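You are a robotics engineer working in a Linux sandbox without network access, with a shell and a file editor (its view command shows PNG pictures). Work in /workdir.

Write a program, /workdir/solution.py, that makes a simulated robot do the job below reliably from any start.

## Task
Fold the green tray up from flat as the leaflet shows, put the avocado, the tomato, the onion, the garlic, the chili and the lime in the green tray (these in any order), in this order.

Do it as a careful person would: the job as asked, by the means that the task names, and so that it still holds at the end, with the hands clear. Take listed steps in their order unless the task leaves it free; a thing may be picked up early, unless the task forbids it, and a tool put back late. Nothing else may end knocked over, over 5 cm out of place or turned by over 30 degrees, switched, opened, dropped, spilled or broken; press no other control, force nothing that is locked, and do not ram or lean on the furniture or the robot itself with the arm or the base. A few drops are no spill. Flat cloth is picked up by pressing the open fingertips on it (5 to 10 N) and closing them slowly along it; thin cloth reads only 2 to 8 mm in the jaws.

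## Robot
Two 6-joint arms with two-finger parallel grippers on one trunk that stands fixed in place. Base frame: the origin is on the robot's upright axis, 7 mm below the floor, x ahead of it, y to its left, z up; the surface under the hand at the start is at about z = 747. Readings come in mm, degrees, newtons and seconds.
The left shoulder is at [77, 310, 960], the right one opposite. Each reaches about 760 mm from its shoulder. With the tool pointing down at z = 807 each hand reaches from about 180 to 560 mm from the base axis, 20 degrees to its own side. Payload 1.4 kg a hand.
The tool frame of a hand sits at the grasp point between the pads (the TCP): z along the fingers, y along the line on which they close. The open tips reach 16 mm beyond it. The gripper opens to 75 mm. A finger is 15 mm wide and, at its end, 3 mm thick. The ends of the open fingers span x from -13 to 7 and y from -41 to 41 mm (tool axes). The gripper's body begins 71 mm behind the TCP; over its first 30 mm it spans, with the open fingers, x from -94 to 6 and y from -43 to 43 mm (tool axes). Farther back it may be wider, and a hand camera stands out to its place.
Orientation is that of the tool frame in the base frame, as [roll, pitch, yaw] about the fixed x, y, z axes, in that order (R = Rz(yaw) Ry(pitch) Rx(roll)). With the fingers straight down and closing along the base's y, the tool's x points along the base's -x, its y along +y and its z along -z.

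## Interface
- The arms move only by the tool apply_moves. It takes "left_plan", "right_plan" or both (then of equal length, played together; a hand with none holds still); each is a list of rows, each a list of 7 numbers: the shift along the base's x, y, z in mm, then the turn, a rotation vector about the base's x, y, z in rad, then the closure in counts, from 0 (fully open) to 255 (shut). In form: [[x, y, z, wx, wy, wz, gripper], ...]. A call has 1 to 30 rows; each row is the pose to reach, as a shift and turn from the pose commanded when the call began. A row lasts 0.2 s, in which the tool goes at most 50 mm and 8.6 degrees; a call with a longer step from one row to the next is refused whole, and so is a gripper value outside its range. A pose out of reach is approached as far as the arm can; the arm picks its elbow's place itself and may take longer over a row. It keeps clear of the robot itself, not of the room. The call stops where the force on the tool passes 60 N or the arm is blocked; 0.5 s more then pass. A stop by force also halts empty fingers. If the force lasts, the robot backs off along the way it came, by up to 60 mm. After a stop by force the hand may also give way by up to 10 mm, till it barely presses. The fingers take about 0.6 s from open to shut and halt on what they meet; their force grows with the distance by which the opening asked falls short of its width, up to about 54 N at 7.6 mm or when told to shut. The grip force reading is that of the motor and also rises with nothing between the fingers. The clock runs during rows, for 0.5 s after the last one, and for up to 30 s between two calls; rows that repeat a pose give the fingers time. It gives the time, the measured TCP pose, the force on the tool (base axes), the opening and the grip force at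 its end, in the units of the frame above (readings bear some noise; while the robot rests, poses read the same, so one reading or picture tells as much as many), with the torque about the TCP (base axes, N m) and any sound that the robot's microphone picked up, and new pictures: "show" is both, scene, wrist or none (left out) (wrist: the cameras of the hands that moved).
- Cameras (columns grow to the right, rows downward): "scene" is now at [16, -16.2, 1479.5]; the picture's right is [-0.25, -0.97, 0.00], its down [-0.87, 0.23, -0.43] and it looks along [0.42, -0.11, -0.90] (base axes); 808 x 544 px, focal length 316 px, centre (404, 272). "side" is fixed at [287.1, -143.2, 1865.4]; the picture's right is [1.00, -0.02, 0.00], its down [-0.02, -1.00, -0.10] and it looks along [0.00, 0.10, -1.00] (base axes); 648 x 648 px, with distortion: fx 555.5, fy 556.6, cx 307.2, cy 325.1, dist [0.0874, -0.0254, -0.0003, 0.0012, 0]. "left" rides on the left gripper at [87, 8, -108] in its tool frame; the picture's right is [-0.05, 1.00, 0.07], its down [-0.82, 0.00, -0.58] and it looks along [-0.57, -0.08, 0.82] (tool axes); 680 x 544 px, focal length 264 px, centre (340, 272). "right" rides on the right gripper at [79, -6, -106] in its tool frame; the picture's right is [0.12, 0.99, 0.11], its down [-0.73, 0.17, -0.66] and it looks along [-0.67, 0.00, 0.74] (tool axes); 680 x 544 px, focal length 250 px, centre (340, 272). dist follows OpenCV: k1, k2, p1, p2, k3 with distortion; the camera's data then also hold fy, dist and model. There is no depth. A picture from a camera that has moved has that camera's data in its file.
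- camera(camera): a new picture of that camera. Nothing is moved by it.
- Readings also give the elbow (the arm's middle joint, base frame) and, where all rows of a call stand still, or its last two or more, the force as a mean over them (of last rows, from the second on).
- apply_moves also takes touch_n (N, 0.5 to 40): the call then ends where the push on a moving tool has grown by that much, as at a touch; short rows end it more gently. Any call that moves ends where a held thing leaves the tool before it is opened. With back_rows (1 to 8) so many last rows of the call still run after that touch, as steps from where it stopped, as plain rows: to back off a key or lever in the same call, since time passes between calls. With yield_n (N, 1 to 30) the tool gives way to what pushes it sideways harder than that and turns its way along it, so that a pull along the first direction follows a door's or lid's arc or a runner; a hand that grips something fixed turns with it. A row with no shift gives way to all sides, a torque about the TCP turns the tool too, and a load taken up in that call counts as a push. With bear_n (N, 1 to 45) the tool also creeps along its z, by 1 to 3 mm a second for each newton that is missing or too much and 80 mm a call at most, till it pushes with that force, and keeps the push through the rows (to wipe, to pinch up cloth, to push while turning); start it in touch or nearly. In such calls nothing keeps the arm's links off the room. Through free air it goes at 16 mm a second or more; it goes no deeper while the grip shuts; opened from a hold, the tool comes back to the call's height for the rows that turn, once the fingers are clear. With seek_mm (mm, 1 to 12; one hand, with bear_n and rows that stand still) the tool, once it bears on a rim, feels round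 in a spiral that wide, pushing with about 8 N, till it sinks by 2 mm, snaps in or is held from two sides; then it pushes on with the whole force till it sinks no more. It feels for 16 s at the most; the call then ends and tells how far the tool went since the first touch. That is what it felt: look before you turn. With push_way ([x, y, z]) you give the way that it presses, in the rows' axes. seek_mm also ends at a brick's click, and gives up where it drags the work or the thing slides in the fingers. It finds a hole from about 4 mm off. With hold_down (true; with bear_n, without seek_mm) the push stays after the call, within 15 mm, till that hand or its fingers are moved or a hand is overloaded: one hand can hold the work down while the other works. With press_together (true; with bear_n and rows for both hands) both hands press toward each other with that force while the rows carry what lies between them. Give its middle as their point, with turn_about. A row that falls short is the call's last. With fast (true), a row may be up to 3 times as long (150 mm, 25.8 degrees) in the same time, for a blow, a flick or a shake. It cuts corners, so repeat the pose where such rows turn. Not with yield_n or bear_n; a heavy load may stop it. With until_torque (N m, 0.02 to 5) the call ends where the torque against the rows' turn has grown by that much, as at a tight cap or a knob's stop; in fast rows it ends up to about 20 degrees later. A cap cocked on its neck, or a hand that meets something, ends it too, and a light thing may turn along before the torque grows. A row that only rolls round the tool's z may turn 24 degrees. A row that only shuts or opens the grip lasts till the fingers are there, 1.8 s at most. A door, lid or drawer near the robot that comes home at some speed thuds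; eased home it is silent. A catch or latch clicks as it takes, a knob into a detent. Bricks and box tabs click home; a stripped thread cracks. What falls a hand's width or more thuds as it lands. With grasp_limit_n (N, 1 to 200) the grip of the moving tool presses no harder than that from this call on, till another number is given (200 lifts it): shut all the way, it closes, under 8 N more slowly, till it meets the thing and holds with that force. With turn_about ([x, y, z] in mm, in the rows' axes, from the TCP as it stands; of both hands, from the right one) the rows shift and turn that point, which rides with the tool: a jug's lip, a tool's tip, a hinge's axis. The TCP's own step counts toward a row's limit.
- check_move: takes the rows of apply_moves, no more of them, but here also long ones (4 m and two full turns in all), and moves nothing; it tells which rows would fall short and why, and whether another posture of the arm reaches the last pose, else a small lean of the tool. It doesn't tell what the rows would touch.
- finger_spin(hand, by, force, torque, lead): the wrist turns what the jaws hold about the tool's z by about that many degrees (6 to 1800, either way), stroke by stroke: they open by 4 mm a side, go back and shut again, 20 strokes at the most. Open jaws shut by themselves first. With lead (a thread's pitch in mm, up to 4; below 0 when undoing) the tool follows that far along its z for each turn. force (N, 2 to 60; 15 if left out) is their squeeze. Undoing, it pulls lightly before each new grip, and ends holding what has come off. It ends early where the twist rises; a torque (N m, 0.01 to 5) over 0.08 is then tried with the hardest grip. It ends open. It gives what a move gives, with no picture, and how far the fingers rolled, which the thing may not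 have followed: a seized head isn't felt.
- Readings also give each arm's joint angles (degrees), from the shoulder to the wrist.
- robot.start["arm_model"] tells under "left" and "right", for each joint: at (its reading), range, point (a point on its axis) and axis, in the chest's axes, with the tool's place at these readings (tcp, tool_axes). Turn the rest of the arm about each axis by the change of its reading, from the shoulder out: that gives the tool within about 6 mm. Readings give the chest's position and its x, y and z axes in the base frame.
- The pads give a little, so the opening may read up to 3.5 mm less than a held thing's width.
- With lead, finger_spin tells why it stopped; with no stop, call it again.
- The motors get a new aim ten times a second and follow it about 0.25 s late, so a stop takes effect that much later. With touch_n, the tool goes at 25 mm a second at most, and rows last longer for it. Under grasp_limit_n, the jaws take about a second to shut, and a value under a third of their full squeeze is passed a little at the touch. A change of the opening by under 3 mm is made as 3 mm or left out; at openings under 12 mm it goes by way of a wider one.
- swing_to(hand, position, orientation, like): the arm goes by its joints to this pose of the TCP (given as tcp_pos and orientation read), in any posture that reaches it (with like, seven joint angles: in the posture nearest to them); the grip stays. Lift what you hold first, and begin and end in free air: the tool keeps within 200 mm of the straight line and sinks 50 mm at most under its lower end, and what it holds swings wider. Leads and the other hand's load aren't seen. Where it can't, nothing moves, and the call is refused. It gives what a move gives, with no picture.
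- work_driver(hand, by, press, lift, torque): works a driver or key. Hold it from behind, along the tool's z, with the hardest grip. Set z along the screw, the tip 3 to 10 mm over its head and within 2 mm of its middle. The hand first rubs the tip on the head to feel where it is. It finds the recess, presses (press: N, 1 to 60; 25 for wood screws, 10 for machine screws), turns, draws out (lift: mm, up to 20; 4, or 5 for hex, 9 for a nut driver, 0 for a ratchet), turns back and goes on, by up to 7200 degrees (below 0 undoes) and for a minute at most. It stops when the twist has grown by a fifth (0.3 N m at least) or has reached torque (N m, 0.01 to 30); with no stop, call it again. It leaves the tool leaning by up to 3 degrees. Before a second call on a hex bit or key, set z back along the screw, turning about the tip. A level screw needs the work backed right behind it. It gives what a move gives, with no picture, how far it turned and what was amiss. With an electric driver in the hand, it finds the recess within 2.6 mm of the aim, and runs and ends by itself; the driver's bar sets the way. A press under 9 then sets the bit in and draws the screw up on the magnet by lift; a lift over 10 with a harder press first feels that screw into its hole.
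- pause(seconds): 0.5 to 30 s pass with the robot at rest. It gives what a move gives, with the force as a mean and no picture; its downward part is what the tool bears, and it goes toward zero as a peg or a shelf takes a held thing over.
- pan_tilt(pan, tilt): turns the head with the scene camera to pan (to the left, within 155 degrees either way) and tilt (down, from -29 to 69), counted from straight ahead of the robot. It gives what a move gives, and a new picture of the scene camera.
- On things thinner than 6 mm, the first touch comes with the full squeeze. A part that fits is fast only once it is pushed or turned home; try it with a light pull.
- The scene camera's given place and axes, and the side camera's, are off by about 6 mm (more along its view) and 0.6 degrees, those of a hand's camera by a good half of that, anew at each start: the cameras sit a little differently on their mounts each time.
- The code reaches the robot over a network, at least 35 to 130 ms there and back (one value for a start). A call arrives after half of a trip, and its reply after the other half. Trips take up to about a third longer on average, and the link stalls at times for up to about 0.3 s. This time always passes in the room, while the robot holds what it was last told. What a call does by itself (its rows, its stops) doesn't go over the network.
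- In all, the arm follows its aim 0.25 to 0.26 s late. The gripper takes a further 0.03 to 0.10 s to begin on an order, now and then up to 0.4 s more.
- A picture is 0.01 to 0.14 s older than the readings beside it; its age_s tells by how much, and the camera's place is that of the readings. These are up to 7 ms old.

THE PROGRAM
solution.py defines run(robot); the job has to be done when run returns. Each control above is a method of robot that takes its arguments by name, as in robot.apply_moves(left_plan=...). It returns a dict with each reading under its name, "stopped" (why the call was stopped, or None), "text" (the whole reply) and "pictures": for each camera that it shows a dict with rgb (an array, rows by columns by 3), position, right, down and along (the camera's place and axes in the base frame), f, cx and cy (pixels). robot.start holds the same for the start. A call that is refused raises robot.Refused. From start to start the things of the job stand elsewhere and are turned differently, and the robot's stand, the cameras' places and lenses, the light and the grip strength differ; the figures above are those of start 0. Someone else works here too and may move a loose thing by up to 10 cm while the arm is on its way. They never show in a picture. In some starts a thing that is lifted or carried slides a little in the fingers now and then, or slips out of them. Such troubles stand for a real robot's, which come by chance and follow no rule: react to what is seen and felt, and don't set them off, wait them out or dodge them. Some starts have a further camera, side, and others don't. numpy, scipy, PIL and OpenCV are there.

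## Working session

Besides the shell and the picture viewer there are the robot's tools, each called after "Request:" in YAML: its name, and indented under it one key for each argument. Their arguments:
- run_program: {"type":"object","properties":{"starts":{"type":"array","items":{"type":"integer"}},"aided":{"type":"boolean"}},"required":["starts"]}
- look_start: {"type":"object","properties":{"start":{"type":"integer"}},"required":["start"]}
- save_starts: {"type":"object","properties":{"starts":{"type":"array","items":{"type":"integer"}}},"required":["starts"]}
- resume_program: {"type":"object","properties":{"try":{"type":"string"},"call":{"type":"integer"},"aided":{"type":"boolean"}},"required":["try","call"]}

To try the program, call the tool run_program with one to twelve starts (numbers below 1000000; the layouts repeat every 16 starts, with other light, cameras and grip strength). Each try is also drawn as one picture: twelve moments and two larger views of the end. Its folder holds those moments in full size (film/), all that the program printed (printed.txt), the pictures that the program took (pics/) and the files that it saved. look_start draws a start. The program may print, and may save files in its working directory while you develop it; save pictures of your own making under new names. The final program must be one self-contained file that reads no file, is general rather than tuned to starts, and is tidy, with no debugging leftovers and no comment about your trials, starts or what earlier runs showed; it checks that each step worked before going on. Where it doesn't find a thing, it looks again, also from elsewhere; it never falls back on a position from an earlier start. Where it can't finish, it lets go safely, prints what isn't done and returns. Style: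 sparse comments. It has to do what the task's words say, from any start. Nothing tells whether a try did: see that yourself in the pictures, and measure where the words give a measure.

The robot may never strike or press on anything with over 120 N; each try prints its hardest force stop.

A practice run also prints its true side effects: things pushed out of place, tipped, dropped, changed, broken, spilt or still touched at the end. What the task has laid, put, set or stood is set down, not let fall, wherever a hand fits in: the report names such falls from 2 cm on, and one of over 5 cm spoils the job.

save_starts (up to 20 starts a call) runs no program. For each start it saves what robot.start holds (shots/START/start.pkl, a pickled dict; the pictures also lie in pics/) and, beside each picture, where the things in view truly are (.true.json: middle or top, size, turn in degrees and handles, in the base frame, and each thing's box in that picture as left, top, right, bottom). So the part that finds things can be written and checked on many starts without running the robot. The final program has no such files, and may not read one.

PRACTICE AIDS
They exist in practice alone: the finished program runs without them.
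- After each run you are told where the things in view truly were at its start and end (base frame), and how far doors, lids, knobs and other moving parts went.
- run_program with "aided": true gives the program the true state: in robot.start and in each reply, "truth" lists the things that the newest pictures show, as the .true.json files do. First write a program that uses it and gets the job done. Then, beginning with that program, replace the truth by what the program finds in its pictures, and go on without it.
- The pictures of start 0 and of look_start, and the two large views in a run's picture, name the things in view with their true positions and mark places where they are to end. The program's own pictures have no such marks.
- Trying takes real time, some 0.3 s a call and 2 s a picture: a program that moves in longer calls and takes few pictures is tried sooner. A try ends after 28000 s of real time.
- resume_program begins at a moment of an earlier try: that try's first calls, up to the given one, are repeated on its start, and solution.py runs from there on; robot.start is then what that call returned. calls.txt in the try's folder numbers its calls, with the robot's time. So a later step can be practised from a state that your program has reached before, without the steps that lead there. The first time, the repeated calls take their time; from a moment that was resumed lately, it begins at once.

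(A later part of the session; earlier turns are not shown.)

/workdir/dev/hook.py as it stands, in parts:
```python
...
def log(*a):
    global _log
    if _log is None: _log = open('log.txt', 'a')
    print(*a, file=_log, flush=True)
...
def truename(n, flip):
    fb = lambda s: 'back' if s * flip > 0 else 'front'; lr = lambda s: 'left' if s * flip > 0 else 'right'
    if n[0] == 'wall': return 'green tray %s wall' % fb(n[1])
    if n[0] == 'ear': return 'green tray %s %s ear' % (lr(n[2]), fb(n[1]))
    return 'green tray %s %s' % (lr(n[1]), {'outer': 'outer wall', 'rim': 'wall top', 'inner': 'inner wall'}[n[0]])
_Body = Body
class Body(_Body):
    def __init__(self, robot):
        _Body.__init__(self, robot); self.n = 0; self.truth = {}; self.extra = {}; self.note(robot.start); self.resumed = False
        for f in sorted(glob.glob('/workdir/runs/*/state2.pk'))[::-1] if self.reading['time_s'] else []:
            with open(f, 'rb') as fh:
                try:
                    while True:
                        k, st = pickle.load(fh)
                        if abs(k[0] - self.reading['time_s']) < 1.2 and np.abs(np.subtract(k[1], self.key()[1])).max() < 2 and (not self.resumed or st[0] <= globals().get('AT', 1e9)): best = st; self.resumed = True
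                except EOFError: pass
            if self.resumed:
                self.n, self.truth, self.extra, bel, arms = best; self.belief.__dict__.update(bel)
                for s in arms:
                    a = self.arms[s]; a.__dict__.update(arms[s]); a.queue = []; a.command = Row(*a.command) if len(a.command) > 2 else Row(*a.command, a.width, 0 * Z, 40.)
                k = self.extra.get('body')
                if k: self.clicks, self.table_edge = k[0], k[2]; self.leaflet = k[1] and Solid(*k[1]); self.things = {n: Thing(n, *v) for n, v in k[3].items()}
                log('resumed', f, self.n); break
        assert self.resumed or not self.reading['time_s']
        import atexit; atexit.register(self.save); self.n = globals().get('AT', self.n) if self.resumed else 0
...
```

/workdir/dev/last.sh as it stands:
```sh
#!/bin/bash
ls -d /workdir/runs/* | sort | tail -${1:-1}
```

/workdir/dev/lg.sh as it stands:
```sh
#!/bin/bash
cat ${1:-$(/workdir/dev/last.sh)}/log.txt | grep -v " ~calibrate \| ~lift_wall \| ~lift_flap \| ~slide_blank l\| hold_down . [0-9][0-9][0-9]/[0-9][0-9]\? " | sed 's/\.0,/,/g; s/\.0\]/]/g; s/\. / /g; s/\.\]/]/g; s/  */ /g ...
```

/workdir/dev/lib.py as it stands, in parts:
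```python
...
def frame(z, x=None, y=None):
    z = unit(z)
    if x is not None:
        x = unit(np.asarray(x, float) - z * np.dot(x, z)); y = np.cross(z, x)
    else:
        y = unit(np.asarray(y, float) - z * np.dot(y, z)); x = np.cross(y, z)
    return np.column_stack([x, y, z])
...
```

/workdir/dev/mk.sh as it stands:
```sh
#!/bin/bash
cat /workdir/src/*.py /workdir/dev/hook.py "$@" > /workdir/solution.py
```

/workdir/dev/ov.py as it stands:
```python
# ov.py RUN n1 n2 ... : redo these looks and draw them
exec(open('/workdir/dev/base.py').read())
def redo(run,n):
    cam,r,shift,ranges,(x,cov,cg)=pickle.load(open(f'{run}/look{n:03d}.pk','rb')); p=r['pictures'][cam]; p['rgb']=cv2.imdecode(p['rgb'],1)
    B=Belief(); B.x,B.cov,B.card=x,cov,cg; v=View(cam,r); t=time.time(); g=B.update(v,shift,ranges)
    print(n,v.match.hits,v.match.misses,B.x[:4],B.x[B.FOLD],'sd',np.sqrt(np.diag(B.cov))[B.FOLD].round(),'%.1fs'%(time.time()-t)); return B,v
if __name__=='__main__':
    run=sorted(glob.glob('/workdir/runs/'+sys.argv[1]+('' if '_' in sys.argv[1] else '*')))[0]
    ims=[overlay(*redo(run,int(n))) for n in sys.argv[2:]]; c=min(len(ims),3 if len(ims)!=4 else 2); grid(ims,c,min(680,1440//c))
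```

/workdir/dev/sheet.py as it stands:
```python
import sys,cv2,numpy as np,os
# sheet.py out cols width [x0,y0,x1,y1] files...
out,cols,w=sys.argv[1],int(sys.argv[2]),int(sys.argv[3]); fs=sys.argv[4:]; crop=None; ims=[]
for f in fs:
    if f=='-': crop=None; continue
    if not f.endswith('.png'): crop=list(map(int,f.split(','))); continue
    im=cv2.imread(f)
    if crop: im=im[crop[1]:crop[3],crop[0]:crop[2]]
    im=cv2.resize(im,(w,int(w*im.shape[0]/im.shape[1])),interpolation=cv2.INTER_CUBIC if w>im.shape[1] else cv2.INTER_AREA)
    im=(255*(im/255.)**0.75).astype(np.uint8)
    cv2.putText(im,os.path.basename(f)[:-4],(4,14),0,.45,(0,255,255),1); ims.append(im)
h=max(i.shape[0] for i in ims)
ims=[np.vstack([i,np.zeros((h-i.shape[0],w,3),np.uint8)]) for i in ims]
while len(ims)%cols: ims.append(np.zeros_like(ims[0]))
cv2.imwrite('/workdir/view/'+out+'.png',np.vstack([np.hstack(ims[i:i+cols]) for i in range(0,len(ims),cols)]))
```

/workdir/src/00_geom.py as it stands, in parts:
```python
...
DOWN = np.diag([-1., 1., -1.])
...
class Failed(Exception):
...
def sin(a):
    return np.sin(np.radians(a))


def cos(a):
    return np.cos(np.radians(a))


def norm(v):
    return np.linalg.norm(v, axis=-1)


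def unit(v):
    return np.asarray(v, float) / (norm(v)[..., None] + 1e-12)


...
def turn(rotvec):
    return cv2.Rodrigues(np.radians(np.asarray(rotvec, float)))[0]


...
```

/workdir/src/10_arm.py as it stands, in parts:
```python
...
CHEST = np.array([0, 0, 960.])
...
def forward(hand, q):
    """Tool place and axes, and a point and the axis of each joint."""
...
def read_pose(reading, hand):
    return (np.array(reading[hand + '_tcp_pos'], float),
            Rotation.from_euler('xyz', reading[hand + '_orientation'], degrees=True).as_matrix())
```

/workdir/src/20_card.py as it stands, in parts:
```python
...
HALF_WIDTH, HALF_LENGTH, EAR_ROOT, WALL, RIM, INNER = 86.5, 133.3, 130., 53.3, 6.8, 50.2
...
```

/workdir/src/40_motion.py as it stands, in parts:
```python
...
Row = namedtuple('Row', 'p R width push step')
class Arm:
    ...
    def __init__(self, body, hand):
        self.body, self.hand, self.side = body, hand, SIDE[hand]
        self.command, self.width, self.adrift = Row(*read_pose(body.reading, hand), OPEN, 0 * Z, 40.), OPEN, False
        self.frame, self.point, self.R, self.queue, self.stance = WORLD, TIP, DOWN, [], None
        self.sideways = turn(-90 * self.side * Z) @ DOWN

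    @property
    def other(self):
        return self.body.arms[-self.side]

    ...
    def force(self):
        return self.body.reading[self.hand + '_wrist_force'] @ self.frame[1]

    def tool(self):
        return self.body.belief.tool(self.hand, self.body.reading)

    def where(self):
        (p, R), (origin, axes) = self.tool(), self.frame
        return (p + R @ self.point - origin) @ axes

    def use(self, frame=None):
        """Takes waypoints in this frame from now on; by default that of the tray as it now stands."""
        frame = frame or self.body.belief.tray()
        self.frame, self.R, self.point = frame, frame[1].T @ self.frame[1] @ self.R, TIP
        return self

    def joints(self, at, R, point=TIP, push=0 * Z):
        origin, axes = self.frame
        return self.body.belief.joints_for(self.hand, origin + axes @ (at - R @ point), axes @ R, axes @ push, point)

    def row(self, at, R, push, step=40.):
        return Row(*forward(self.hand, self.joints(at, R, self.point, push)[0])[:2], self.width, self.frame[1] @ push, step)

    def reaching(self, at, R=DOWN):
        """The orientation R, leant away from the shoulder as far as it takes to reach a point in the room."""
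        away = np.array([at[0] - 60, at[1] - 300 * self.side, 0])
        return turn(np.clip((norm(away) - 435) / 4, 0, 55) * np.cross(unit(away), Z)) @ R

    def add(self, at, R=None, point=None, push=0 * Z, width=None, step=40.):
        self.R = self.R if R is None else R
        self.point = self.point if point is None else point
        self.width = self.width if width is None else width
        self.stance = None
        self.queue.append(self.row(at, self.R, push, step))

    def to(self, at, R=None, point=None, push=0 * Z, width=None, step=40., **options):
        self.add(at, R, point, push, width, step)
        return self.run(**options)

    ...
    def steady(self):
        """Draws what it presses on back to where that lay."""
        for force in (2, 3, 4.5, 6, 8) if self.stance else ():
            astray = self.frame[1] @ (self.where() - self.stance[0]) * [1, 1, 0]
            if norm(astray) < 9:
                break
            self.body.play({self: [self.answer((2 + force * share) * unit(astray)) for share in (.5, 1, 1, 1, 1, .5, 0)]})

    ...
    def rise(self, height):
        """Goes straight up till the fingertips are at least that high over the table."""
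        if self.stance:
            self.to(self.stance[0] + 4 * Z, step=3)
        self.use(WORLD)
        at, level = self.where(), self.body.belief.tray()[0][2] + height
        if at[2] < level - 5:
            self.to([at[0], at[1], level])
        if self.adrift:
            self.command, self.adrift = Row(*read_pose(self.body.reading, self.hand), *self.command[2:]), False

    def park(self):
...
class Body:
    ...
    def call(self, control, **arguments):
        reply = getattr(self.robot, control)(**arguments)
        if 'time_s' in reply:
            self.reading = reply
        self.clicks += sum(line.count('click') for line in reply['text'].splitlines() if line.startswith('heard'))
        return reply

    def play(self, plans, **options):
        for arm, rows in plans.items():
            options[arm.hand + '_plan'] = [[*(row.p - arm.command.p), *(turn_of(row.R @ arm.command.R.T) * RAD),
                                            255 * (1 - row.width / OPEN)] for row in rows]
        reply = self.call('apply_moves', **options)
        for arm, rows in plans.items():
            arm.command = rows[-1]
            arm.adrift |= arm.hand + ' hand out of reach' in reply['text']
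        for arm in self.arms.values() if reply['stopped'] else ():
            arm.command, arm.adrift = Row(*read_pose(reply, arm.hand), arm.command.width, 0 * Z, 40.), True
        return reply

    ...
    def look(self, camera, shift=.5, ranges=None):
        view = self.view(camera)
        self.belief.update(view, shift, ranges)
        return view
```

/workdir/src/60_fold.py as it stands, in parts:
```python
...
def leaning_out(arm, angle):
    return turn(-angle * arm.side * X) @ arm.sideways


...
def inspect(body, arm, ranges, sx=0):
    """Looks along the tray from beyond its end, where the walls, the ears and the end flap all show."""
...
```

```bash
cd /workdir && cat > dev/mv.sh <<'EOF'
#!/bin/bash
# mv.sh RUN from to
awk -v a=$2 -v b=$3 '{n=substr($1,2)+0} n>=a&&n<=b' /workdir/runs/$1*/moves.txt | sed 's/  */ /g; s/\[ /[/g' | cut -c1-70
EOF
chmod +x dev/mv.sh; dev/mv.sh 065_start7 119 128; echo;  dev/mv.sh 065_start7 138 139; echo; dev/mv.sh 065_start14 69 77; echo; dev/mv.sh 065_start14 87 88; echo; dev/mv.sh 065_start4 64 65;  dev/mv.sh 065_start4 110 111; dev/mv.sh 065_start11 74 75;  dev/mv.sh 065_start11 117 118; python3 dev/ov.py 065_start7 123
```

```text
#119 hold_down l [-16 -48 18] w0.0 g36 [0 -1 0]
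#120 hold_down l [-17 -48 4] w0.0 g36 [-1 2 1]
#121 hold_down l [-17 -47 4] w0.0 g35 [-2 1 31]
#122 lift_wall r [148 -49 73] w54.3 g0 [-5 -2 -1]
#123 lift_wall r [151 -47 20] w54.3 g0 [2 1 1]
#125 lift_wall r [145 -48 7] w54.3 g0 [-4 -1 0]
#126 lift_wall r [147 -50 1] w54.0 g0 [3 0 8]
#127 lift_wall l [-17 -46 3] w0.0 g36 [-12 -1 29]
#127 lift_wall r [143 -48 2] w55.6 g7 [15 0 6]
#128 lift_wall l [-17 -46 3] w0.0 g35 [-11 -1 29]
#128 lift_wall r [57 -58 26] w54.3 g0 [3 1 -1]

#138 lift_wall r [141 -50 0] w54.2 g0 [-4 -2 8]
#139 lift_wall l [-18 -46 2] w0.0 g35 [-11 -1 28]
#139 lift_wall r [141 -50 1] w55.4 g6 [14 0 6]

#69 hold_down r [18 -51 6] w0.0 g39 [4 1 4]
#70 hold_down r [17 -51 5] w0.0 g39 [-1 0 30]
#71 lift_wall l [-151 -52 75] w53.9 g0 [-1 2 0]
#72 lift_wall l [-150 -53 21] w53.9 g0 [1 0 2]
#74 lift_wall l [-147 -52 8] w53.9 g0 [-1 1 1]
#75 lift_wall l [-149 -49 2] w53.7 g0 [-1 5 20]
#76 lift_wall l [-139 -43 0] w55.1 g6 [-15 4 12]
#76 lift_wall r [16 -53 2] w0.0 g39 [12 -1 28]
#77 lift_wall l [-76 -71 44] w53.9 g0 [-2 1 1]
#77 lift_wall r [14 -53 1] w0.0 g38 [6 -1 28]

#87 lift_wall l [-149 -49 3] w53.7 g0 [-1 4 21]
#88 lift_wall l [-139 -41 0] w55.1 g6 [-13 6 14]
#88 lift_wall r [16 -53 2] w0.0 g39 [11 0 28]

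#64 lift_wall l [-149 -24 2] w53.8 g0 [-2 4 18]
#65 lift_wall l [-151 -21 1] w55.0 g7 [-15 5 19]
#65 lift_wall r [10 -30 0] w0.0 g45 [11 -1 26]
#110 lift_wall l [146 36 1] w53.8 g0 [1 0 8]
#111 lift_wall l [139 38 1] w55.0 g6 [11 2 6]
#111 lift_wall r [-21 30 0] w0.0 g46 [-11 0 27]
#74 lift_wall r [-152 85 -4] w53.6 g0 [-1 0 3]
#75 lift_wall l [16 96 0] w0.0 g39 [11 0 26]
#75 lift_wall r [-143 85 -3] w54.8 g7 [-14 0 1]
#117 lift_wall r [144 31 1] w54.0 g0 [-4 -1 9]
#118 lift_wall l [-21 37 1] w0.0 g39 [-10 -1 27]
#118 lift_wall r [142 32 4] w55.2 g6 [15 -2 9]Traceback (most recent call last):
  File "/workdir/dev/ov.py", line 9, in <module>
    ims=[overlay(*redo(run,int(n))) for n in sys.argv[2:]]; c=min(len(ims),3 if len(ims)!=4 else 2); grid(ims,c,min(680,1440//c))
                  ~~~~^^^^^^^^^^^^
  File "/workdir/dev/ov.py", line 4, in redo
    cam,r,shift,ranges,(x,cov,cg)=pickle.load(open(f'{run}/look{n:03d}.pk','rb')); p=r['pictures'][cam]; p['rgb']=cv2.imdecode(p['rgb'],1)
                                              ~~~~^^^^^^^^^^^^^^^^^^^^^^^^^^^^^^
FileNotFoundError: [Errno 2] No such file or directory: '/workdir/runs/065_start7/look123.pk'
```

```bash
cd /workdir && cat > dev/e35.py <<'EOF'
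AT=121
def bite(body, arm, sx, y, squeeze, lean, roll, top=7, yaw=0, step=3):
    def edge(angle, gap, below, push=(0, 0), step=40.):
        width = 54
        arm.add([sx * (HALF_WIDTH + WALL * cos(angle) + gap), y, WALL * sin(angle) - below], turn(yaw*Z) @ turn(roll * sx * Y) @ leaning_out(arm, lean),
                np.array([5*np.sign(lean),0,16]) + width / 2 * sx * arm.sideways[0, 1] * Y, np.array([-sx * push[0], 0, push[1]]), width, step)
        return arm
    edge(0, 10, -20).run(); arm.other.steady()
    _Body.look(body, arm.hand, 3); arm.use()
    edge(0, 7, -8).run(); edge(0, 7, 0, (0, -6), 5).run(); edge(0, 0, 0, (squeeze, -4), 8).run(); f=arm.force().round()
    edge(top, 0, 0, (squeeze, 4), step).run(); body.call('camera', camera=arm.hand)
    log(lean, roll, yaw, squeeze, f, '->', arm.where().round(), arm.force().round(), body.now.get(truename(('wall',sx),1),{}).get('now'))
    edge(top / 2, 4, 0, step=10); edge(top / 2, 14, -15, step=10).run()
def run(robot):
    body=Body(robot); h=body.arms[1]; arm=h.other
    h.stance=(h.stance[0]-35*X-40*Y,30); h.steady(); h.steady(); body.belief.x[:2]+=[-35,-40]
    inspect(body,arm,{},1); arm.use().to([150,-48,80],leaning_out(arm,20),width=54)
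    for lean,roll,yaw in ((28,8,0),(28,16,0),(28,24,0),(14,8,0),(14,16,0),(0,8,0),(0,16,0),(0,24,0),(-10,8,0),(28,8,15),(28,8,-15),(28,8,0)):
        bite(body,arm,1,-48,13,lean,roll,yaw=yaw)
EOF
dev/mk.sh dev/e35.py
```

```text
(no output)
```

Request:
resume_program:
  try: "065_start7"
  call: 121
  aided: true

```text
start 7: the program crashed; ended at 215 s after 0 calls; force stops 0; side effects: kit tray is still touched; picture: runs/066_start7/film.png
truly, at the start (base frame, mm): green tray middle [497.0, -57.0, 742.0], turned -93.0 degrees; avocado middle [633.0, 425.0, 768.0], turned -23.0 degrees; green tray inside top [501.0, -58.0, 743.0], turned -93.0 degrees; tomato middle [533.0, -403.0, 761.0], turned -107.0 degrees; onion middle [358.0, -442.0, 767.0], turned -68.0 degrees; garlic middle [367.0, -357.0, 762.0], turned -166.0 degrees; chili middle [453.0, 284.0, 751.0], turned 117.0 degrees; lime middle [572.0, 285.0, 763.0], turned 24.0 degrees; green tray right front ear middle [376.0, -220.0, 742.0], turned to 0.0 degrees (shut 90.0, open 0.0); green tray front wall middle [384.0, -51.0, 742.0], turned to 0.0 degrees (shut 90.0, open 0.0); green tray right outer wall middle [488.0, -217.0, 742.0], turned to 0.0 degrees (shut 90.0, open 0.0); green tray right wall top middle [486.0, -247.0, 742.0], turned to 0.0 degrees (shut 90.0, open 0.0); green tray right inner wall middle [484.0, -276.0, 742.0], turned to 0.0 degrees (shut 90.0, open 0.0); green tray left front ear middle [395.0, 118.0, 742.0], turned to 0.0 degrees (shut 90.0, open 0.0); green tray right back ear middle [599.0, -233.0, 742.0], turned to 0.0 degrees (shut 90.0, open 0.0); green tray left outer wall middle [506.0, 102.0, 742.0], turned to 0.0 degrees (shut 90.0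, open 0.0)
truly, at the end (base frame, mm): green tray middle [392.0, -50.0, 742.0], turned -94.0 degrees; avocado middle [633.0, 425.0, 768.0], turned -23.0 degrees; green tray inside top [396.0, -51.0, 743.0], turned -94.0 degrees; tomato middle [533.0, -403.0, 761.0], turned -107.0 degrees; onion middle [358.0, -442.0, 767.0], turned -68.0 degrees; garlic middle [367.0, -357.0, 762.0], turned -166.0 degrees; chili middle [453.0, 284.0, 751.0], turned 117.0 degrees; lime middle [572.0, 285.0, 763.0], turned 24.0 degrees; green tray front wall middle [303.0, -45.0, 768.0], turned to 83.8 degrees (shut 90.0, open 0.0); green tray right outer wall middle [382.0, -210.0, 742.0], turned to 0.0 degrees (shut 90.0, open 0.0); green tray back wall middle [505.0, -58.0, 742.0], turned to 0.0 degrees (shut 90.0, open 0.0); green tray right front ear middle [292.0, -213.0, 767.0], turned to -0.7 degrees (shut 90.0, open 0.0); green tray right wall top middle [380.0, -240.0, 742.0], turned to -0.1 degrees (shut 90.0, open 0.0); green tray right inner wall middle [378.0, -269.0, 742.0], turned to 0.0 degrees (shut 90.0, open 0.0); green tray right back ear middle [493.0, -226.0, 742.0], turned to 0.0 degrees (shut 90.0, open 0.0); green tray left outer wall middle [403.0, 109.0, 742.0], turned to 0.0 degrees (shut 90.0, open 0.0)
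truly, parts that move: green tray right front ear turns from 90 (shut) to 0 (open) degrees: 0 at the start, -13.4 to 0 on the way, -0.7 at the end; green tray front wall turns from 90 (shut) to 0 (open) degrees: 0 at the start, 0 to 141.1 on the way, 83.8 at the end; green tray right outer wall turns from 90 (shut) to 0 (open) degrees: 0 at the start, 0 to 0 on the way, 0 at the end; green tray right wall top turns from 90 (shut) to 0 (open) degrees: 0 at the start, -0.1 to 0 on the way, -0.1 at the end; green tray right inner wall turns from 90 (shut) to 0 (open) degrees: 0 at the start, 0 to 0 on the way, 0 at the end; green tray left front ear turns from 90 (shut) to 0 (open) degrees: 0 at the start, -13.4 to 0 on the way, -0.7 at the end; green tray right back ear turns from 90 (shut) to 0 (open) degrees: 0 at the start, 0 to 0 on the way, 0 at the end; green tray left outer wall turns from 90 (shut) to 0 (open) degrees: 0 at the start, 0 to 0 on the way, 0 at the end
Traceback (most recent call last):
  File "solution.py", line 1377, in run
    body=Body(robot); h=body.arms[1]; arm=h.other
  File "solution.py", line 1308, in __init__
    assert self.resumed or not self.reading['time_s']
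           ^^^^^^^^^^^^^^^^^^^^^^^^^^^^^^^^^^^^^^^^^^
AssertionError
```

```bash
cd /workdir && dev/lg.sh
```

```text
cat: /workdir/runs/066_start7/log.txt: No such file or directory
```

```bash
cd /workdir && python3 - <<'EOF'
p='/workdir/dev/hook.py'; s=open(p).read()
s=s.replace("sorted(glob.glob('/workdir/runs/*/state2.pk'))[::-1]","['/workdir/runs/%s/state2.pk' % SRC]")
a=s.index("                        if abs(k[0] - self.reading"); b=s.index("best = st; self.resumed")
s=s[:a]+"                        if st[0] == AT: "+s[b:]
open(p,'w').write(s)
EOF
sed -i "s/^AT=121/SRC,AT='065_start7',121/" dev/e35.py; dev/mk.sh dev/e35.py; sed -n 119,122p runs/065_start7/calls.txt
```

```text
119 210.5 s apply_moves
120 211.7 s apply_moves
121 214.9 s apply_moves
122 217.9 s apply_moves
```

Request:
resume_program:
  try: "065_start7"
  call: 121
  aided: true

```text
start 7: the program crashed; ended at 469 s after 156 calls; force stops 1, the hardest at 65 N; side effects: kit tray is still touched; kit tray back is still touched; picture: runs/067_start7/film.png
truly, at the start (base frame, mm): green tray middle [497.0, -57.0, 742.0], turned -93.0 degrees; avocado middle [633.0, 425.0, 768.0], turned -23.0 degrees; green tray inside top [501.0, -58.0, 743.0], turned -93.0 degrees; tomato middle [533.0, -403.0, 761.0], turned -107.0 degrees; onion middle [358.0, -442.0, 767.0], turned -68.0 degrees; garlic middle [367.0, -357.0, 762.0], turned -166.0 degrees; chili middle [453.0, 284.0, 751.0], turned 117.0 degrees; lime middle [572.0, 285.0, 763.0], turned 24.0 degrees; green tray right front ear middle [376.0, -220.0, 742.0], turned to 0.0 degrees (shut 90.0, open 0.0); green tray front wall middle [384.0, -51.0, 742.0], turned to 0.0 degrees (shut 90.0, open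 0.0); green tray right outer wall middle [488.0, -217.0, 742.0], turned to 0.0 degrees (shut 90.0, open 0.0); green tray right wall top middle [486.0, -247.0, 742.0], turned to 0.0 degrees (shut 90.0, open 0.0); green tray right inner wall middle [484.0, -276.0, 742.0], turned to 0.0 degrees (shut 90.0, open 0.0); green tray left front ear middle [395.0, 118.0, 742.0], turned to 0.0 degrees (shut 90.0, open 0.0); green tray right back ear middle [599.0, -233.0, 742.0], turned to 0.0 degrees (shut 90.0, open 0.0); green tray left outer wall middle [506.0, 102.0, 742.0], turned to 0.0 degrees (shut 90.0, open 0.0)
truly, at the end (base frame, mm): green tray middle [369.0, -72.0, 742.0], turned -94.0 degrees; avocado middle [633.0, 425.0, 768.0], turned -23.0 degrees; green tray inside top [373.0, -72.0, 743.0], turned -94.0 degrees; tomato middle [533.0, -403.0, 761.0], turned -107.0 degrees; onion middle [358.0, -442.0, 767.0], turned -68.0 degrees; garlic middle [367.0, -357.0, 762.0], turned -166.0 degrees; chili middle [453.0, 284.0, 751.0], turned 117.0 degrees; lime middle [572.0, 285.0, 763.0], turned 24.0 degrees; green tray back wall middle [482.0, -80.0, 742.0], turned to -0.0 degrees (shut 90.0, open 0.0); green tray front wall middle [280.0, -65.0, 768.0], turned to 83.6 degrees (shut 90.0, open 0.0); green tray right back ear middle [468.0, -249.0, 742.0], turned to 0.0 degrees (shut 90.0, open 0.0); green tray right outer wall middle [357.0, -231.0, 742.0], turned to 0.2 degrees (shut 90.0, open 0.0); green tray right front ear middle [267.0, -233.0, 767.0], turned to -0.6 degrees (shut 90.0, open 0.0); green tray right wall top middle [355.0, -261.0, 742.0], turned to -0.1 degrees (shut 90.0, open 0.0); green tray right inner wall middle [353.0, -290.0,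 742.0], turned to 0.0 degrees (shut 90.0, open 0.0); green tray left outer wall middle [382.0, 88.0, 742.0], turned to 0.1 degrees (shut 90.0, open 0.0)
truly, parts that move: green tray right front ear turns from 90 (shut) to 0 (open) degrees: 0 at the start, -0.7 to 0 on the way, -0.6 at the end; green tray front wall turns from 90 (shut) to 0 (open) degrees: 0 at the start, 0 to 83.8 on the way, 83.6 at the end; green tray right outer wall turns from 90 (shut) to 0 (open) degrees: 0 at the start, 0 to 0.2 on the way, 0.2 at the end; green tray right wall top turns from 90 (shut) to 0 (open) degrees: 0 at the start, -0.1 to 0 on the way, -0.1 at the end; green tray right inner wall turns from 90 (shut) to 0 (open) degrees: 0 at the start, 0 to 0 on the way, 0 at the end; green tray left front ear turns from 90 (shut) to 0 (open) degrees: 0 at the start, 0 to 0 on the way, 0 at the end; green tray right back ear turns from 90 (shut) to 0 (open) degrees: 0 at the start, 0 to 0 on the way, 0 at the end; green tray left outer wall turns from 90 (shut) to 0 (open) degrees: 0 at the start, 0 to 0.1 on the way, 0.1 at the end
Traceback (most recent call last):
  File "solution.py", line 1381, in run
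    bite(body,arm,1,-48,13,lean,roll,yaw=yaw)
    ~~~~^^^^^^^^^^^^^^^^^^^^^^^^^^^^^^^^^^^^^
  File "solution.py", line 1372, in bite
    edge(0, 7, -8).run(); edge(0, 7, 0, (0, -6), 5).run(); edge(0, 0, 0, (squeeze, -4), 8).run(); f=arm.force().round()
    ~~~~~~~~~~~~~~~~~~^^
  File "solution.py", line 658, in run
    raise Failed('the %s arm was stopped: %s' % (self.hand, reply['stopped']))
<run_path>.Failed: the right arm was stopped: stopped in row 1 (right hand): the force on the tool passed its limit at 65 N (the readings are from after the stop); the commanded pose is now the measured one
```

```bash
cd /workdir && dev/lg.sh
```

```text
resumed /workdir/runs/065_start7/state2.pk 121
#138 run r 297/18 T[379 -73 744 -5] tip[23 -204 111] w54 F[-2 0 0]
28 8 0 13 [15 -1 5] -> [142 -48 7] [11 0 -3] 6.3
28 16 0 13 [15 -1 4] -> [145 -49 8] [16 -0 -0] 7.0
 #175 right OOR joint 4 at its end; short by 5.0 mm and 2.0 degrees)
28 24 0 13 [9 1 5] -> [97 -54 21] [-5 -1 1] 0.7
14 8 0 13 [10 2 8] -> [143 -45 6] [11 2 -2] 5.1
14 16 0 13 [4 -1 5] -> [101 -55 13] [3 0 -0] 0.6
0 8 0 13 [4 -1 6] -> [107 -58 7] [2 1 -1] 0.9
 #227 right OOR joint 4 at its end; short by 6.0 mm and 2.0 degrees)
 #228 right OOR joint 4 at its end; short by 4.0 mm and 1.0 degrees)
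0 16 0 13 [4 1 7] -> [111 -58 11] [-2 -1 -0] 1.0
 #240 right OOR joint 4 at its end; short by 6.0 mm and 2.0 degrees)
 #241 right OOR joint 4 at its end; short by 3.0 mm and 1.0 degrees)
0 24 0 13 [8 1 12] -> [144 -58 1] [11 2 6] 0.1
-10 8 0 13 [8 2 23] -> [149 -56 -1] [2 0 8] -0.0
28 8 15 13 [11 -10 32] -> [148 -57 1] [7 -6 18] -0.0
 #277 stopped in row 1 (right hand):  65 N
```

```bash
cd /workdir && python3 - <<'EOF'
p='/workdir/src/40_motion.py'; s=open(p).read()
s=s.replace('''        return Row(*forward(self.hand, self.joints(at, R, self.point, push)[0])[:2], self.width, self.frame[1] @ push, step)
''','''        """The command for a waypoint. Where the arm is too short, the hand leans away from the shoulder."""
        origin, axes = self.frame
        pivot = unit(np.cross(origin + axes @ at - self.shoulder, Z)) @ axes
        for lean in range(40):
            q, room = self.joints(at, turn(lean * pivot) @ R, self.point, push)
            if room > 3:
                return Row(*forward(self.hand, q)[:2], self.width, axes @ push, step)
        raise Failed('a place is out of reach for the %s arm' % self.hand)
''')
s=s.replace("        self.sideways = turn(-90 * self.side * Z) @ DOWN\n","        self.shoulder, self.sideways = CHEST + [60, 300 * self.side, 0], turn(-90 * self.side * Z) @ DOWN\n")
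s=s.replace("        away = np.array([at[0] - 60, at[1] - 300 * self.side, 0])\n","        away = (at - self.shoulder) * [1, 1, 0]\n")
s=s.replace('''        if self.adrift:
            self.command, self.adrift = Row(*read_pose(self.body.reading, self.hand), *self.command[2:]), False
''','')
s=s.replace('''        for arm in self.arms.values() if reply['stopped'] else ():
            arm.command, arm.adrift = Row(*read_pose(reply, arm.hand), arm.command.width, 0 * Z, 40.), True
''','''        for arm in self.arms.values():
            if reply['stopped'] or arm.adrift and norm(arm.force()) < 4:
                arm.command, arm.adrift = Row(*read_pose(reply, arm.hand), arm.command.width, 0 * Z, 40.), False
''')
open(p,'w').write(s)
p='/workdir/dev/e35.py'; s=open(p).read()
s=s[:s.index("def run")]+'''def run(robot):
    body=Body(robot); h=body.arms[1]; arm=h.other
    arm.use().to([130,-48,80],leaning_out(arm,28),width=54)
    for lean,roll,yaw,step in ((28,8,0,3),(28,8,0,3),(28,8,0,1),(28,13,0,3),(14,8,0,3),(5,8,0,3),(28,8,15,3),(28,8,-15,3),(28,8,0,3)):
        bite(body,arm,1,-48,14,lean,roll,yaw=yaw,step=step)
'''
s=s.replace("f=arm.force().round()","f=arm.force().round(), arm.where().round(), np.degrees(np.arcsin(arm.tool()[1][2,1])).round(1)").replace("squeeze, f,","squeeze, *f,")
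open(p,'w').write(s)
EOF
dev/mk.sh dev/e35.py
```

```text
(no output)
```

Request:
resume_program:
  try: "065_start7"
  call: 121
  aided: true

```text
start 7: the program ran to its end; ended at 318 s after 73 calls; force stops 0; side effects: kit tray is still touched; picture: runs/068_start7/film.png
truly, at the start (base frame, mm): green tray middle [497.0, -57.0, 742.0], turned -93.0 degrees; avocado middle [633.0, 425.0, 768.0], turned -23.0 degrees; green tray inside top [501.0, -58.0, 743.0], turned -93.0 degrees; tomato middle [533.0, -403.0, 761.0], turned -107.0 degrees; onion middle [358.0, -442.0, 767.0], turned -68.0 degrees; garlic middle [367.0, -357.0, 762.0], turned -166.0 degrees; chili middle [453.0, 284.0, 751.0], turned 117.0 degrees; lime middle [572.0, 285.0, 763.0], turned 24.0 degrees; green tray right front ear middle [376.0, -220.0, 742.0], turned to 0.0 degrees (shut 90.0, open 0.0); green tray front wall middle [384.0, -51.0, 742.0], turned to 0.0 degrees (shut 90.0, open 0.0); green tray right outer wall middle [488.0, -217.0, 742.0], turned to 0.0 degrees (shut 90.0, open 0.0); green tray right wall top middle [486.0, -247.0, 742.0], turned to 0.0 degrees (shut 90.0, open 0.0); green tray right inner wall middle [484.0, -276.0, 742.0], turned to 0.0 degrees (shut 90.0, open 0.0); green tray left front ear middle [395.0, 118.0, 742.0], turned to 0.0 degrees (shut 90.0, open 0.0); green tray right back ear middle [599.0, -233.0, 742.0], turned to 0.0 degrees (shut 90.0, open 0.0); green tray left outer wall middle [506.0, 102.0, 742.0], turned to 0.0 degrees (shut 90.0, open 0.0)
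truly, at the end (base frame, mm): green tray middle [392.0, -50.0, 742.0], turned -94.0 degrees; avocado middle [633.0, 425.0, 768.0], turned -23.0 degrees; green tray inside top [396.0, -51.0, 743.0], turned -94.0 degrees; tomato middle [533.0, -403.0, 761.0], turned -107.0 degrees; onion middle [358.0, -442.0, 767.0], turned -68.0 degrees; garlic middle [367.0, -357.0, 762.0], turned -166.0 degrees; chili middle [453.0, 284.0, 751.0], turned 117.0 degrees; lime middle [572.0, 285.0, 763.0], turned 24.0 degrees; green tray back wall middle [505.0, -58.0, 742.0], turned to 0.5 degrees (shut 90.0, open 0.0); green tray front wall middle [303.0, -45.0, 768.0], turned to 83.8 degrees (shut 90.0, open 0.0); green tray right outer wall middle [382.0, -210.0, 742.0], turned to 0.0 degrees (shut 90.0, open 0.0); green tray right back ear middle [493.0, -226.0, 742.0], turned to 0.0 degrees (shut 90.0, open 0.0); green tray right front ear middle [292.0, -213.0, 767.0], turned to -0.7 degrees (shut 90.0, open 0.0); green tray right wall top middle [380.0, -240.0, 742.0], turned to -0.1 degrees (shut 90.0, open 0.0); green tray right inner wall middle [378.0, -269.0, 742.0], turned to 0.0 degrees (shut 90.0, open 0.0); green tray left outer wall middle [403.0, 109.0, 742.0], turned to 0.0 degrees (shut 90.0, open 0.0)
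truly, parts that move: green tray right front ear turns from 90 (shut) to 0 (open) degrees: 0 at the start, -0.7 to 0 on the way, -0.7 at the end; green tray front wall turns from 90 (shut) to 0 (open) degrees: 0 at the start, 0 to 83.8 on the way, 83.8 at the end; green tray right outer wall turns from 90 (shut) to 0 (open) degrees: 0 at the start, 0 to 0 on the way, 0 at the end; green tray right wall top turns from 90 (shut) to 0 (open) degrees: 0 at the start, -0.1 to 0 on the way, -0.1 at the end; green tray right inner wall turns from 90 (shut) to 0 (open) degrees: 0 at the start, 0 to 0 on the way, 0 at the end; green tray left front ear turns from 90 (shut) to 0 (open) degrees: 0 at the start, 0 to 0 on the way, 0 at the end; green tray right back ear turns from 90 (shut) to 0 (open) degrees: 0 at the start, 0 to 0 on the way, 0 at the end; green tray left outer wall turns from 90 (shut) to 0 (open) degrees: 0 at the start, 0 to 0 on the way, 0 at the end
```

```bash
cd /workdir && dev/lg.sh
```

```text
resumed /workdir/runs/065_start7/state2.pk 121
28 8 0 14 [15 -0 3] [142 -48 1] 7.3 -> [139 -49 7] [10 -1 -3] 7.8
28 8 0 14 [11 -1 6] [137 -51 1] 8.5 -> [140 -51 7] [14 -1 -2] 5.3
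28 8 0 14 [15 0 6] [142 -50 2] 7.7 -> [139 -51 7] [10 -0 -2] 8.0
28 13 0 14 [15 1 6] [141 -49 2] 12.3 -> [142 -49 7] [14 -1 -3] 6.3
14 8 0 14 [13 -0 6] [142 -48 1] 7.5 -> [142 -48 6] [13 0 -2] 6.0
5 8 0 14 [17 2 5] [146 -44 2] 4.5 -> [144 -44 9] [16 3 -2] 8.3
28 8 15 14 [12 0 7] [140 -49 1] 7.6 -> [64 -57 16] [3 1 -2] -0.0
28 8 -15 14 [16 -2 6] [144 -51 3] 7.0 -> [143 -51 8] [14 -0 -2] 5.8
28 8 0 14 [14 -0 8] [142 -50 2] 7.4 -> [144 -50 9] [17 0 -1] 6.6
```

```bash
cd /workdir && python3 - <<'EOF'
p='/workdir/dev/e35.py'; s=open(p).read()
a=s.index("    edge(top, 0, 0"); b=s.index("    edge(top / 2, 4")
s=s[:a]+'''    out=[]
    for top in tops:
        edge(top, 0, 0, (squeeze, 4), step).run(); body.call('camera', camera=arm.hand)
        out.append('%s%s%s'%(arm.where()[[0,2]].round().astype(int), arm.force().round().astype(int), body.now.get(truename(('wall',sx),1),{}).get('now')))
        if abs(arm.where()[0])<110: break
    log(lean, roll, yaw, squeeze, step, *f, '->', *out)
'''+s[b:]
s=s.replace("top=7,","tops=(7,),")
s=s[:s.index("    for lean,roll,yaw,step")]+'''    for lean,roll,yaw,sq,step in ((28,8,0,14,3),(28,8,0,19,3),(5,8,0,14,3),(28,8,-15,14,3),(28,14,0,14,3)):
        bite(body,arm,1,-48,sq,lean,roll,(4,8,11,14),yaw=yaw,step=step)
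'''
open(p,'w').write(s)
EOF
dev/mk.sh dev/e35.py
```

```text
(no output)
```

Request:
resume_program:
  try: "065_start7"
  call: 121
  aided: true

```text
start 7: the program ran to its end; ended at 297 s after 74 calls; force stops 0; side effects: kit tray is still touched; picture: runs/069_start7/film.png
truly, at the start (base frame, mm): green tray middle [497.0, -57.0, 742.0], turned -93.0 degrees; avocado middle [633.0, 425.0, 768.0], turned -23.0 degrees; green tray inside top [501.0, -58.0, 743.0], turned -93.0 degrees; tomato middle [533.0, -403.0, 761.0], turned -107.0 degrees; onion middle [358.0, -442.0, 767.0], turned -68.0 degrees; garlic middle [367.0, -357.0, 762.0], turned -166.0 degrees; chili middle [453.0, 284.0, 751.0], turned 117.0 degrees; lime middle [572.0, 285.0, 763.0], turned 24.0 degrees; green tray right front ear middle [376.0, -220.0, 742.0], turned to 0.0 degrees (shut 90.0, open 0.0); green tray front wall middle [384.0, -51.0, 742.0], turned to 0.0 degrees (shut 90.0, open 0.0); green tray right outer wall middle [488.0, -217.0, 742.0], turned to 0.0 degrees (shut 90.0, open 0.0); green tray right wall top middle [486.0, -247.0, 742.0], turned to 0.0 degrees (shut 90.0, open 0.0); green tray right inner wall middle [484.0, -276.0, 742.0], turned to 0.0 degrees (shut 90.0, open 0.0); green tray left front ear middle [395.0, 118.0, 742.0], turned to 0.0 degrees (shut 90.0, open 0.0); green tray right back ear middle [599.0, -233.0, 742.0], turned to 0.0 degrees (shut 90.0, open 0.0); green tray left outer wall middle [506.0, 102.0, 742.0], turned to 0.0 degrees (shut 90.0, open 0.0)
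truly, at the end (base frame, mm): green tray middle [387.0, -48.0, 742.0], turned -95.0 degrees; avocado middle [633.0, 425.0, 768.0], turned -23.0 degrees; green tray inside top [391.0, -49.0, 743.0], turned -95.0 degrees; tomato middle [533.0, -403.0, 761.0], turned -107.0 degrees; onion middle [358.0, -442.0, 767.0], turned -68.0 degrees; garlic middle [367.0, -357.0, 762.0], turned -166.0 degrees; chili middle [453.0, 284.0, 751.0], turned 117.0 degrees; lime middle [572.0, 285.0, 763.0], turned 24.0 degrees; green tray back wall middle [499.0, -58.0, 742.0], turned to -0.0 degrees (shut 90.0, open 0.0); green tray front wall middle [298.0, -41.0, 768.0], turned to 83.6 degrees (shut 90.0, open 0.0); green tray right outer wall middle [373.0, -208.0, 742.0], turned to 0.1 degrees (shut 90.0, open 0.0); green tray right back ear middle [484.0, -226.0, 742.0], turned to 0.0 degrees (shut 90.0, open 0.0); green tray right front ear middle [283.0, -209.0, 767.0], turned to -0.7 degrees (shut 90.0, open 0.0); green tray right wall top middle [371.0, -237.0, 742.0], turned to -0.1 degrees (shut 90.0, open 0.0); green tray right inner wall middle [369.0, -267.0, 742.0], turned to 0.0 degrees (shut 90.0, open 0.0); green tray left outer wall middle [400.0, 111.0, 742.0], turned to 0.1 degrees (shut 90.0, open 0.0)
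truly, parts that move: green tray right front ear turns from 90 (shut) to 0 (open) degrees: 0 at the start, -0.7 to 0 on the way, -0.7 at the end; green tray front wall turns from 90 (shut) to 0 (open) degrees: 0 at the start, 0 to 83.8 on the way, 83.6 at the end; green tray right outer wall turns from 90 (shut) to 0 (open) degrees: 0 at the start, 0 to 0.1 on the way, 0.1 at the end; green tray right wall top turns from 90 (shut) to 0 (open) degrees: 0 at the start, -0.1 to 0 on the way, -0.1 at the end; green tray right inner wall turns from 90 (shut) to 0 (open) degrees: 0 at the start, 0 to 0 on the way, 0 at the end; green tray left front ear turns from 90 (shut) to 0 (open) degrees: 0 at the start, 0 to 0 on the way, 0 at the end; green tray right back ear turns from 90 (shut) to 0 (open) degrees: 0 at the start, 0 to 0 on the way, 0 at the end; green tray left outer wall turns from 90 (shut) to 0 (open) degrees: 0 at the start, 0 to 0.1 on the way, 0.1 at the end
```

```bash
cd /workdir && cat $(dev/last.sh)/log.txt; python3 dev/sheet.py a 4 350 230,220,330,300 $(ls $(dev/last.sh)/pics/*right.png | sed -n '1,5p;10,12p')
```

```text
resumed /workdir/runs/065_start7/state2.pk 121
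28 8 0 14 3 [16. -0.  4.] [144. -48.   2.] 6.7 -> [144   6][14  0 -2]4.0 [145   9][16  0 -2]6.7 [143  11][14  1 -2]8.8 [61 17][ 0  0 -1]-0.0
28 8 0 19 3 [20.  0.  7.] [142. -49.   3.] 7.5 -> [140   4][16 -1 -2]3.3 [141   8][18 -1 -2]5.7 [142  11][19  0 -2]8.8 [141  13][18  1 -4]10.5
5 8 0 14 3 [15.  1.  6.] [141. -45.   2.] 5.8 -> [138   4][ 9  0 -3]4.7 [140   7][12  1 -2]7.7 [139  10][13  1 -3]10.5 [70 20][3 1 1]0.0
28 8 -15 14 3 [14. -1.  8.] [141. -52.   2.] 7.7 -> [142   5][14  0 -1]2.7 [141   8][13  0 -2]6.1 [141  10][14  0 -4]8.6 [64 10][-2 -2  0]-0.0
28 14 0 14 3 [13. -1.  6.] [140. -50.   1.] 14.1 -> [144   7][16  0 -2]4.8 [141   7][13  0 -4]6.3 [81 18][1 2 1]-0.0
```

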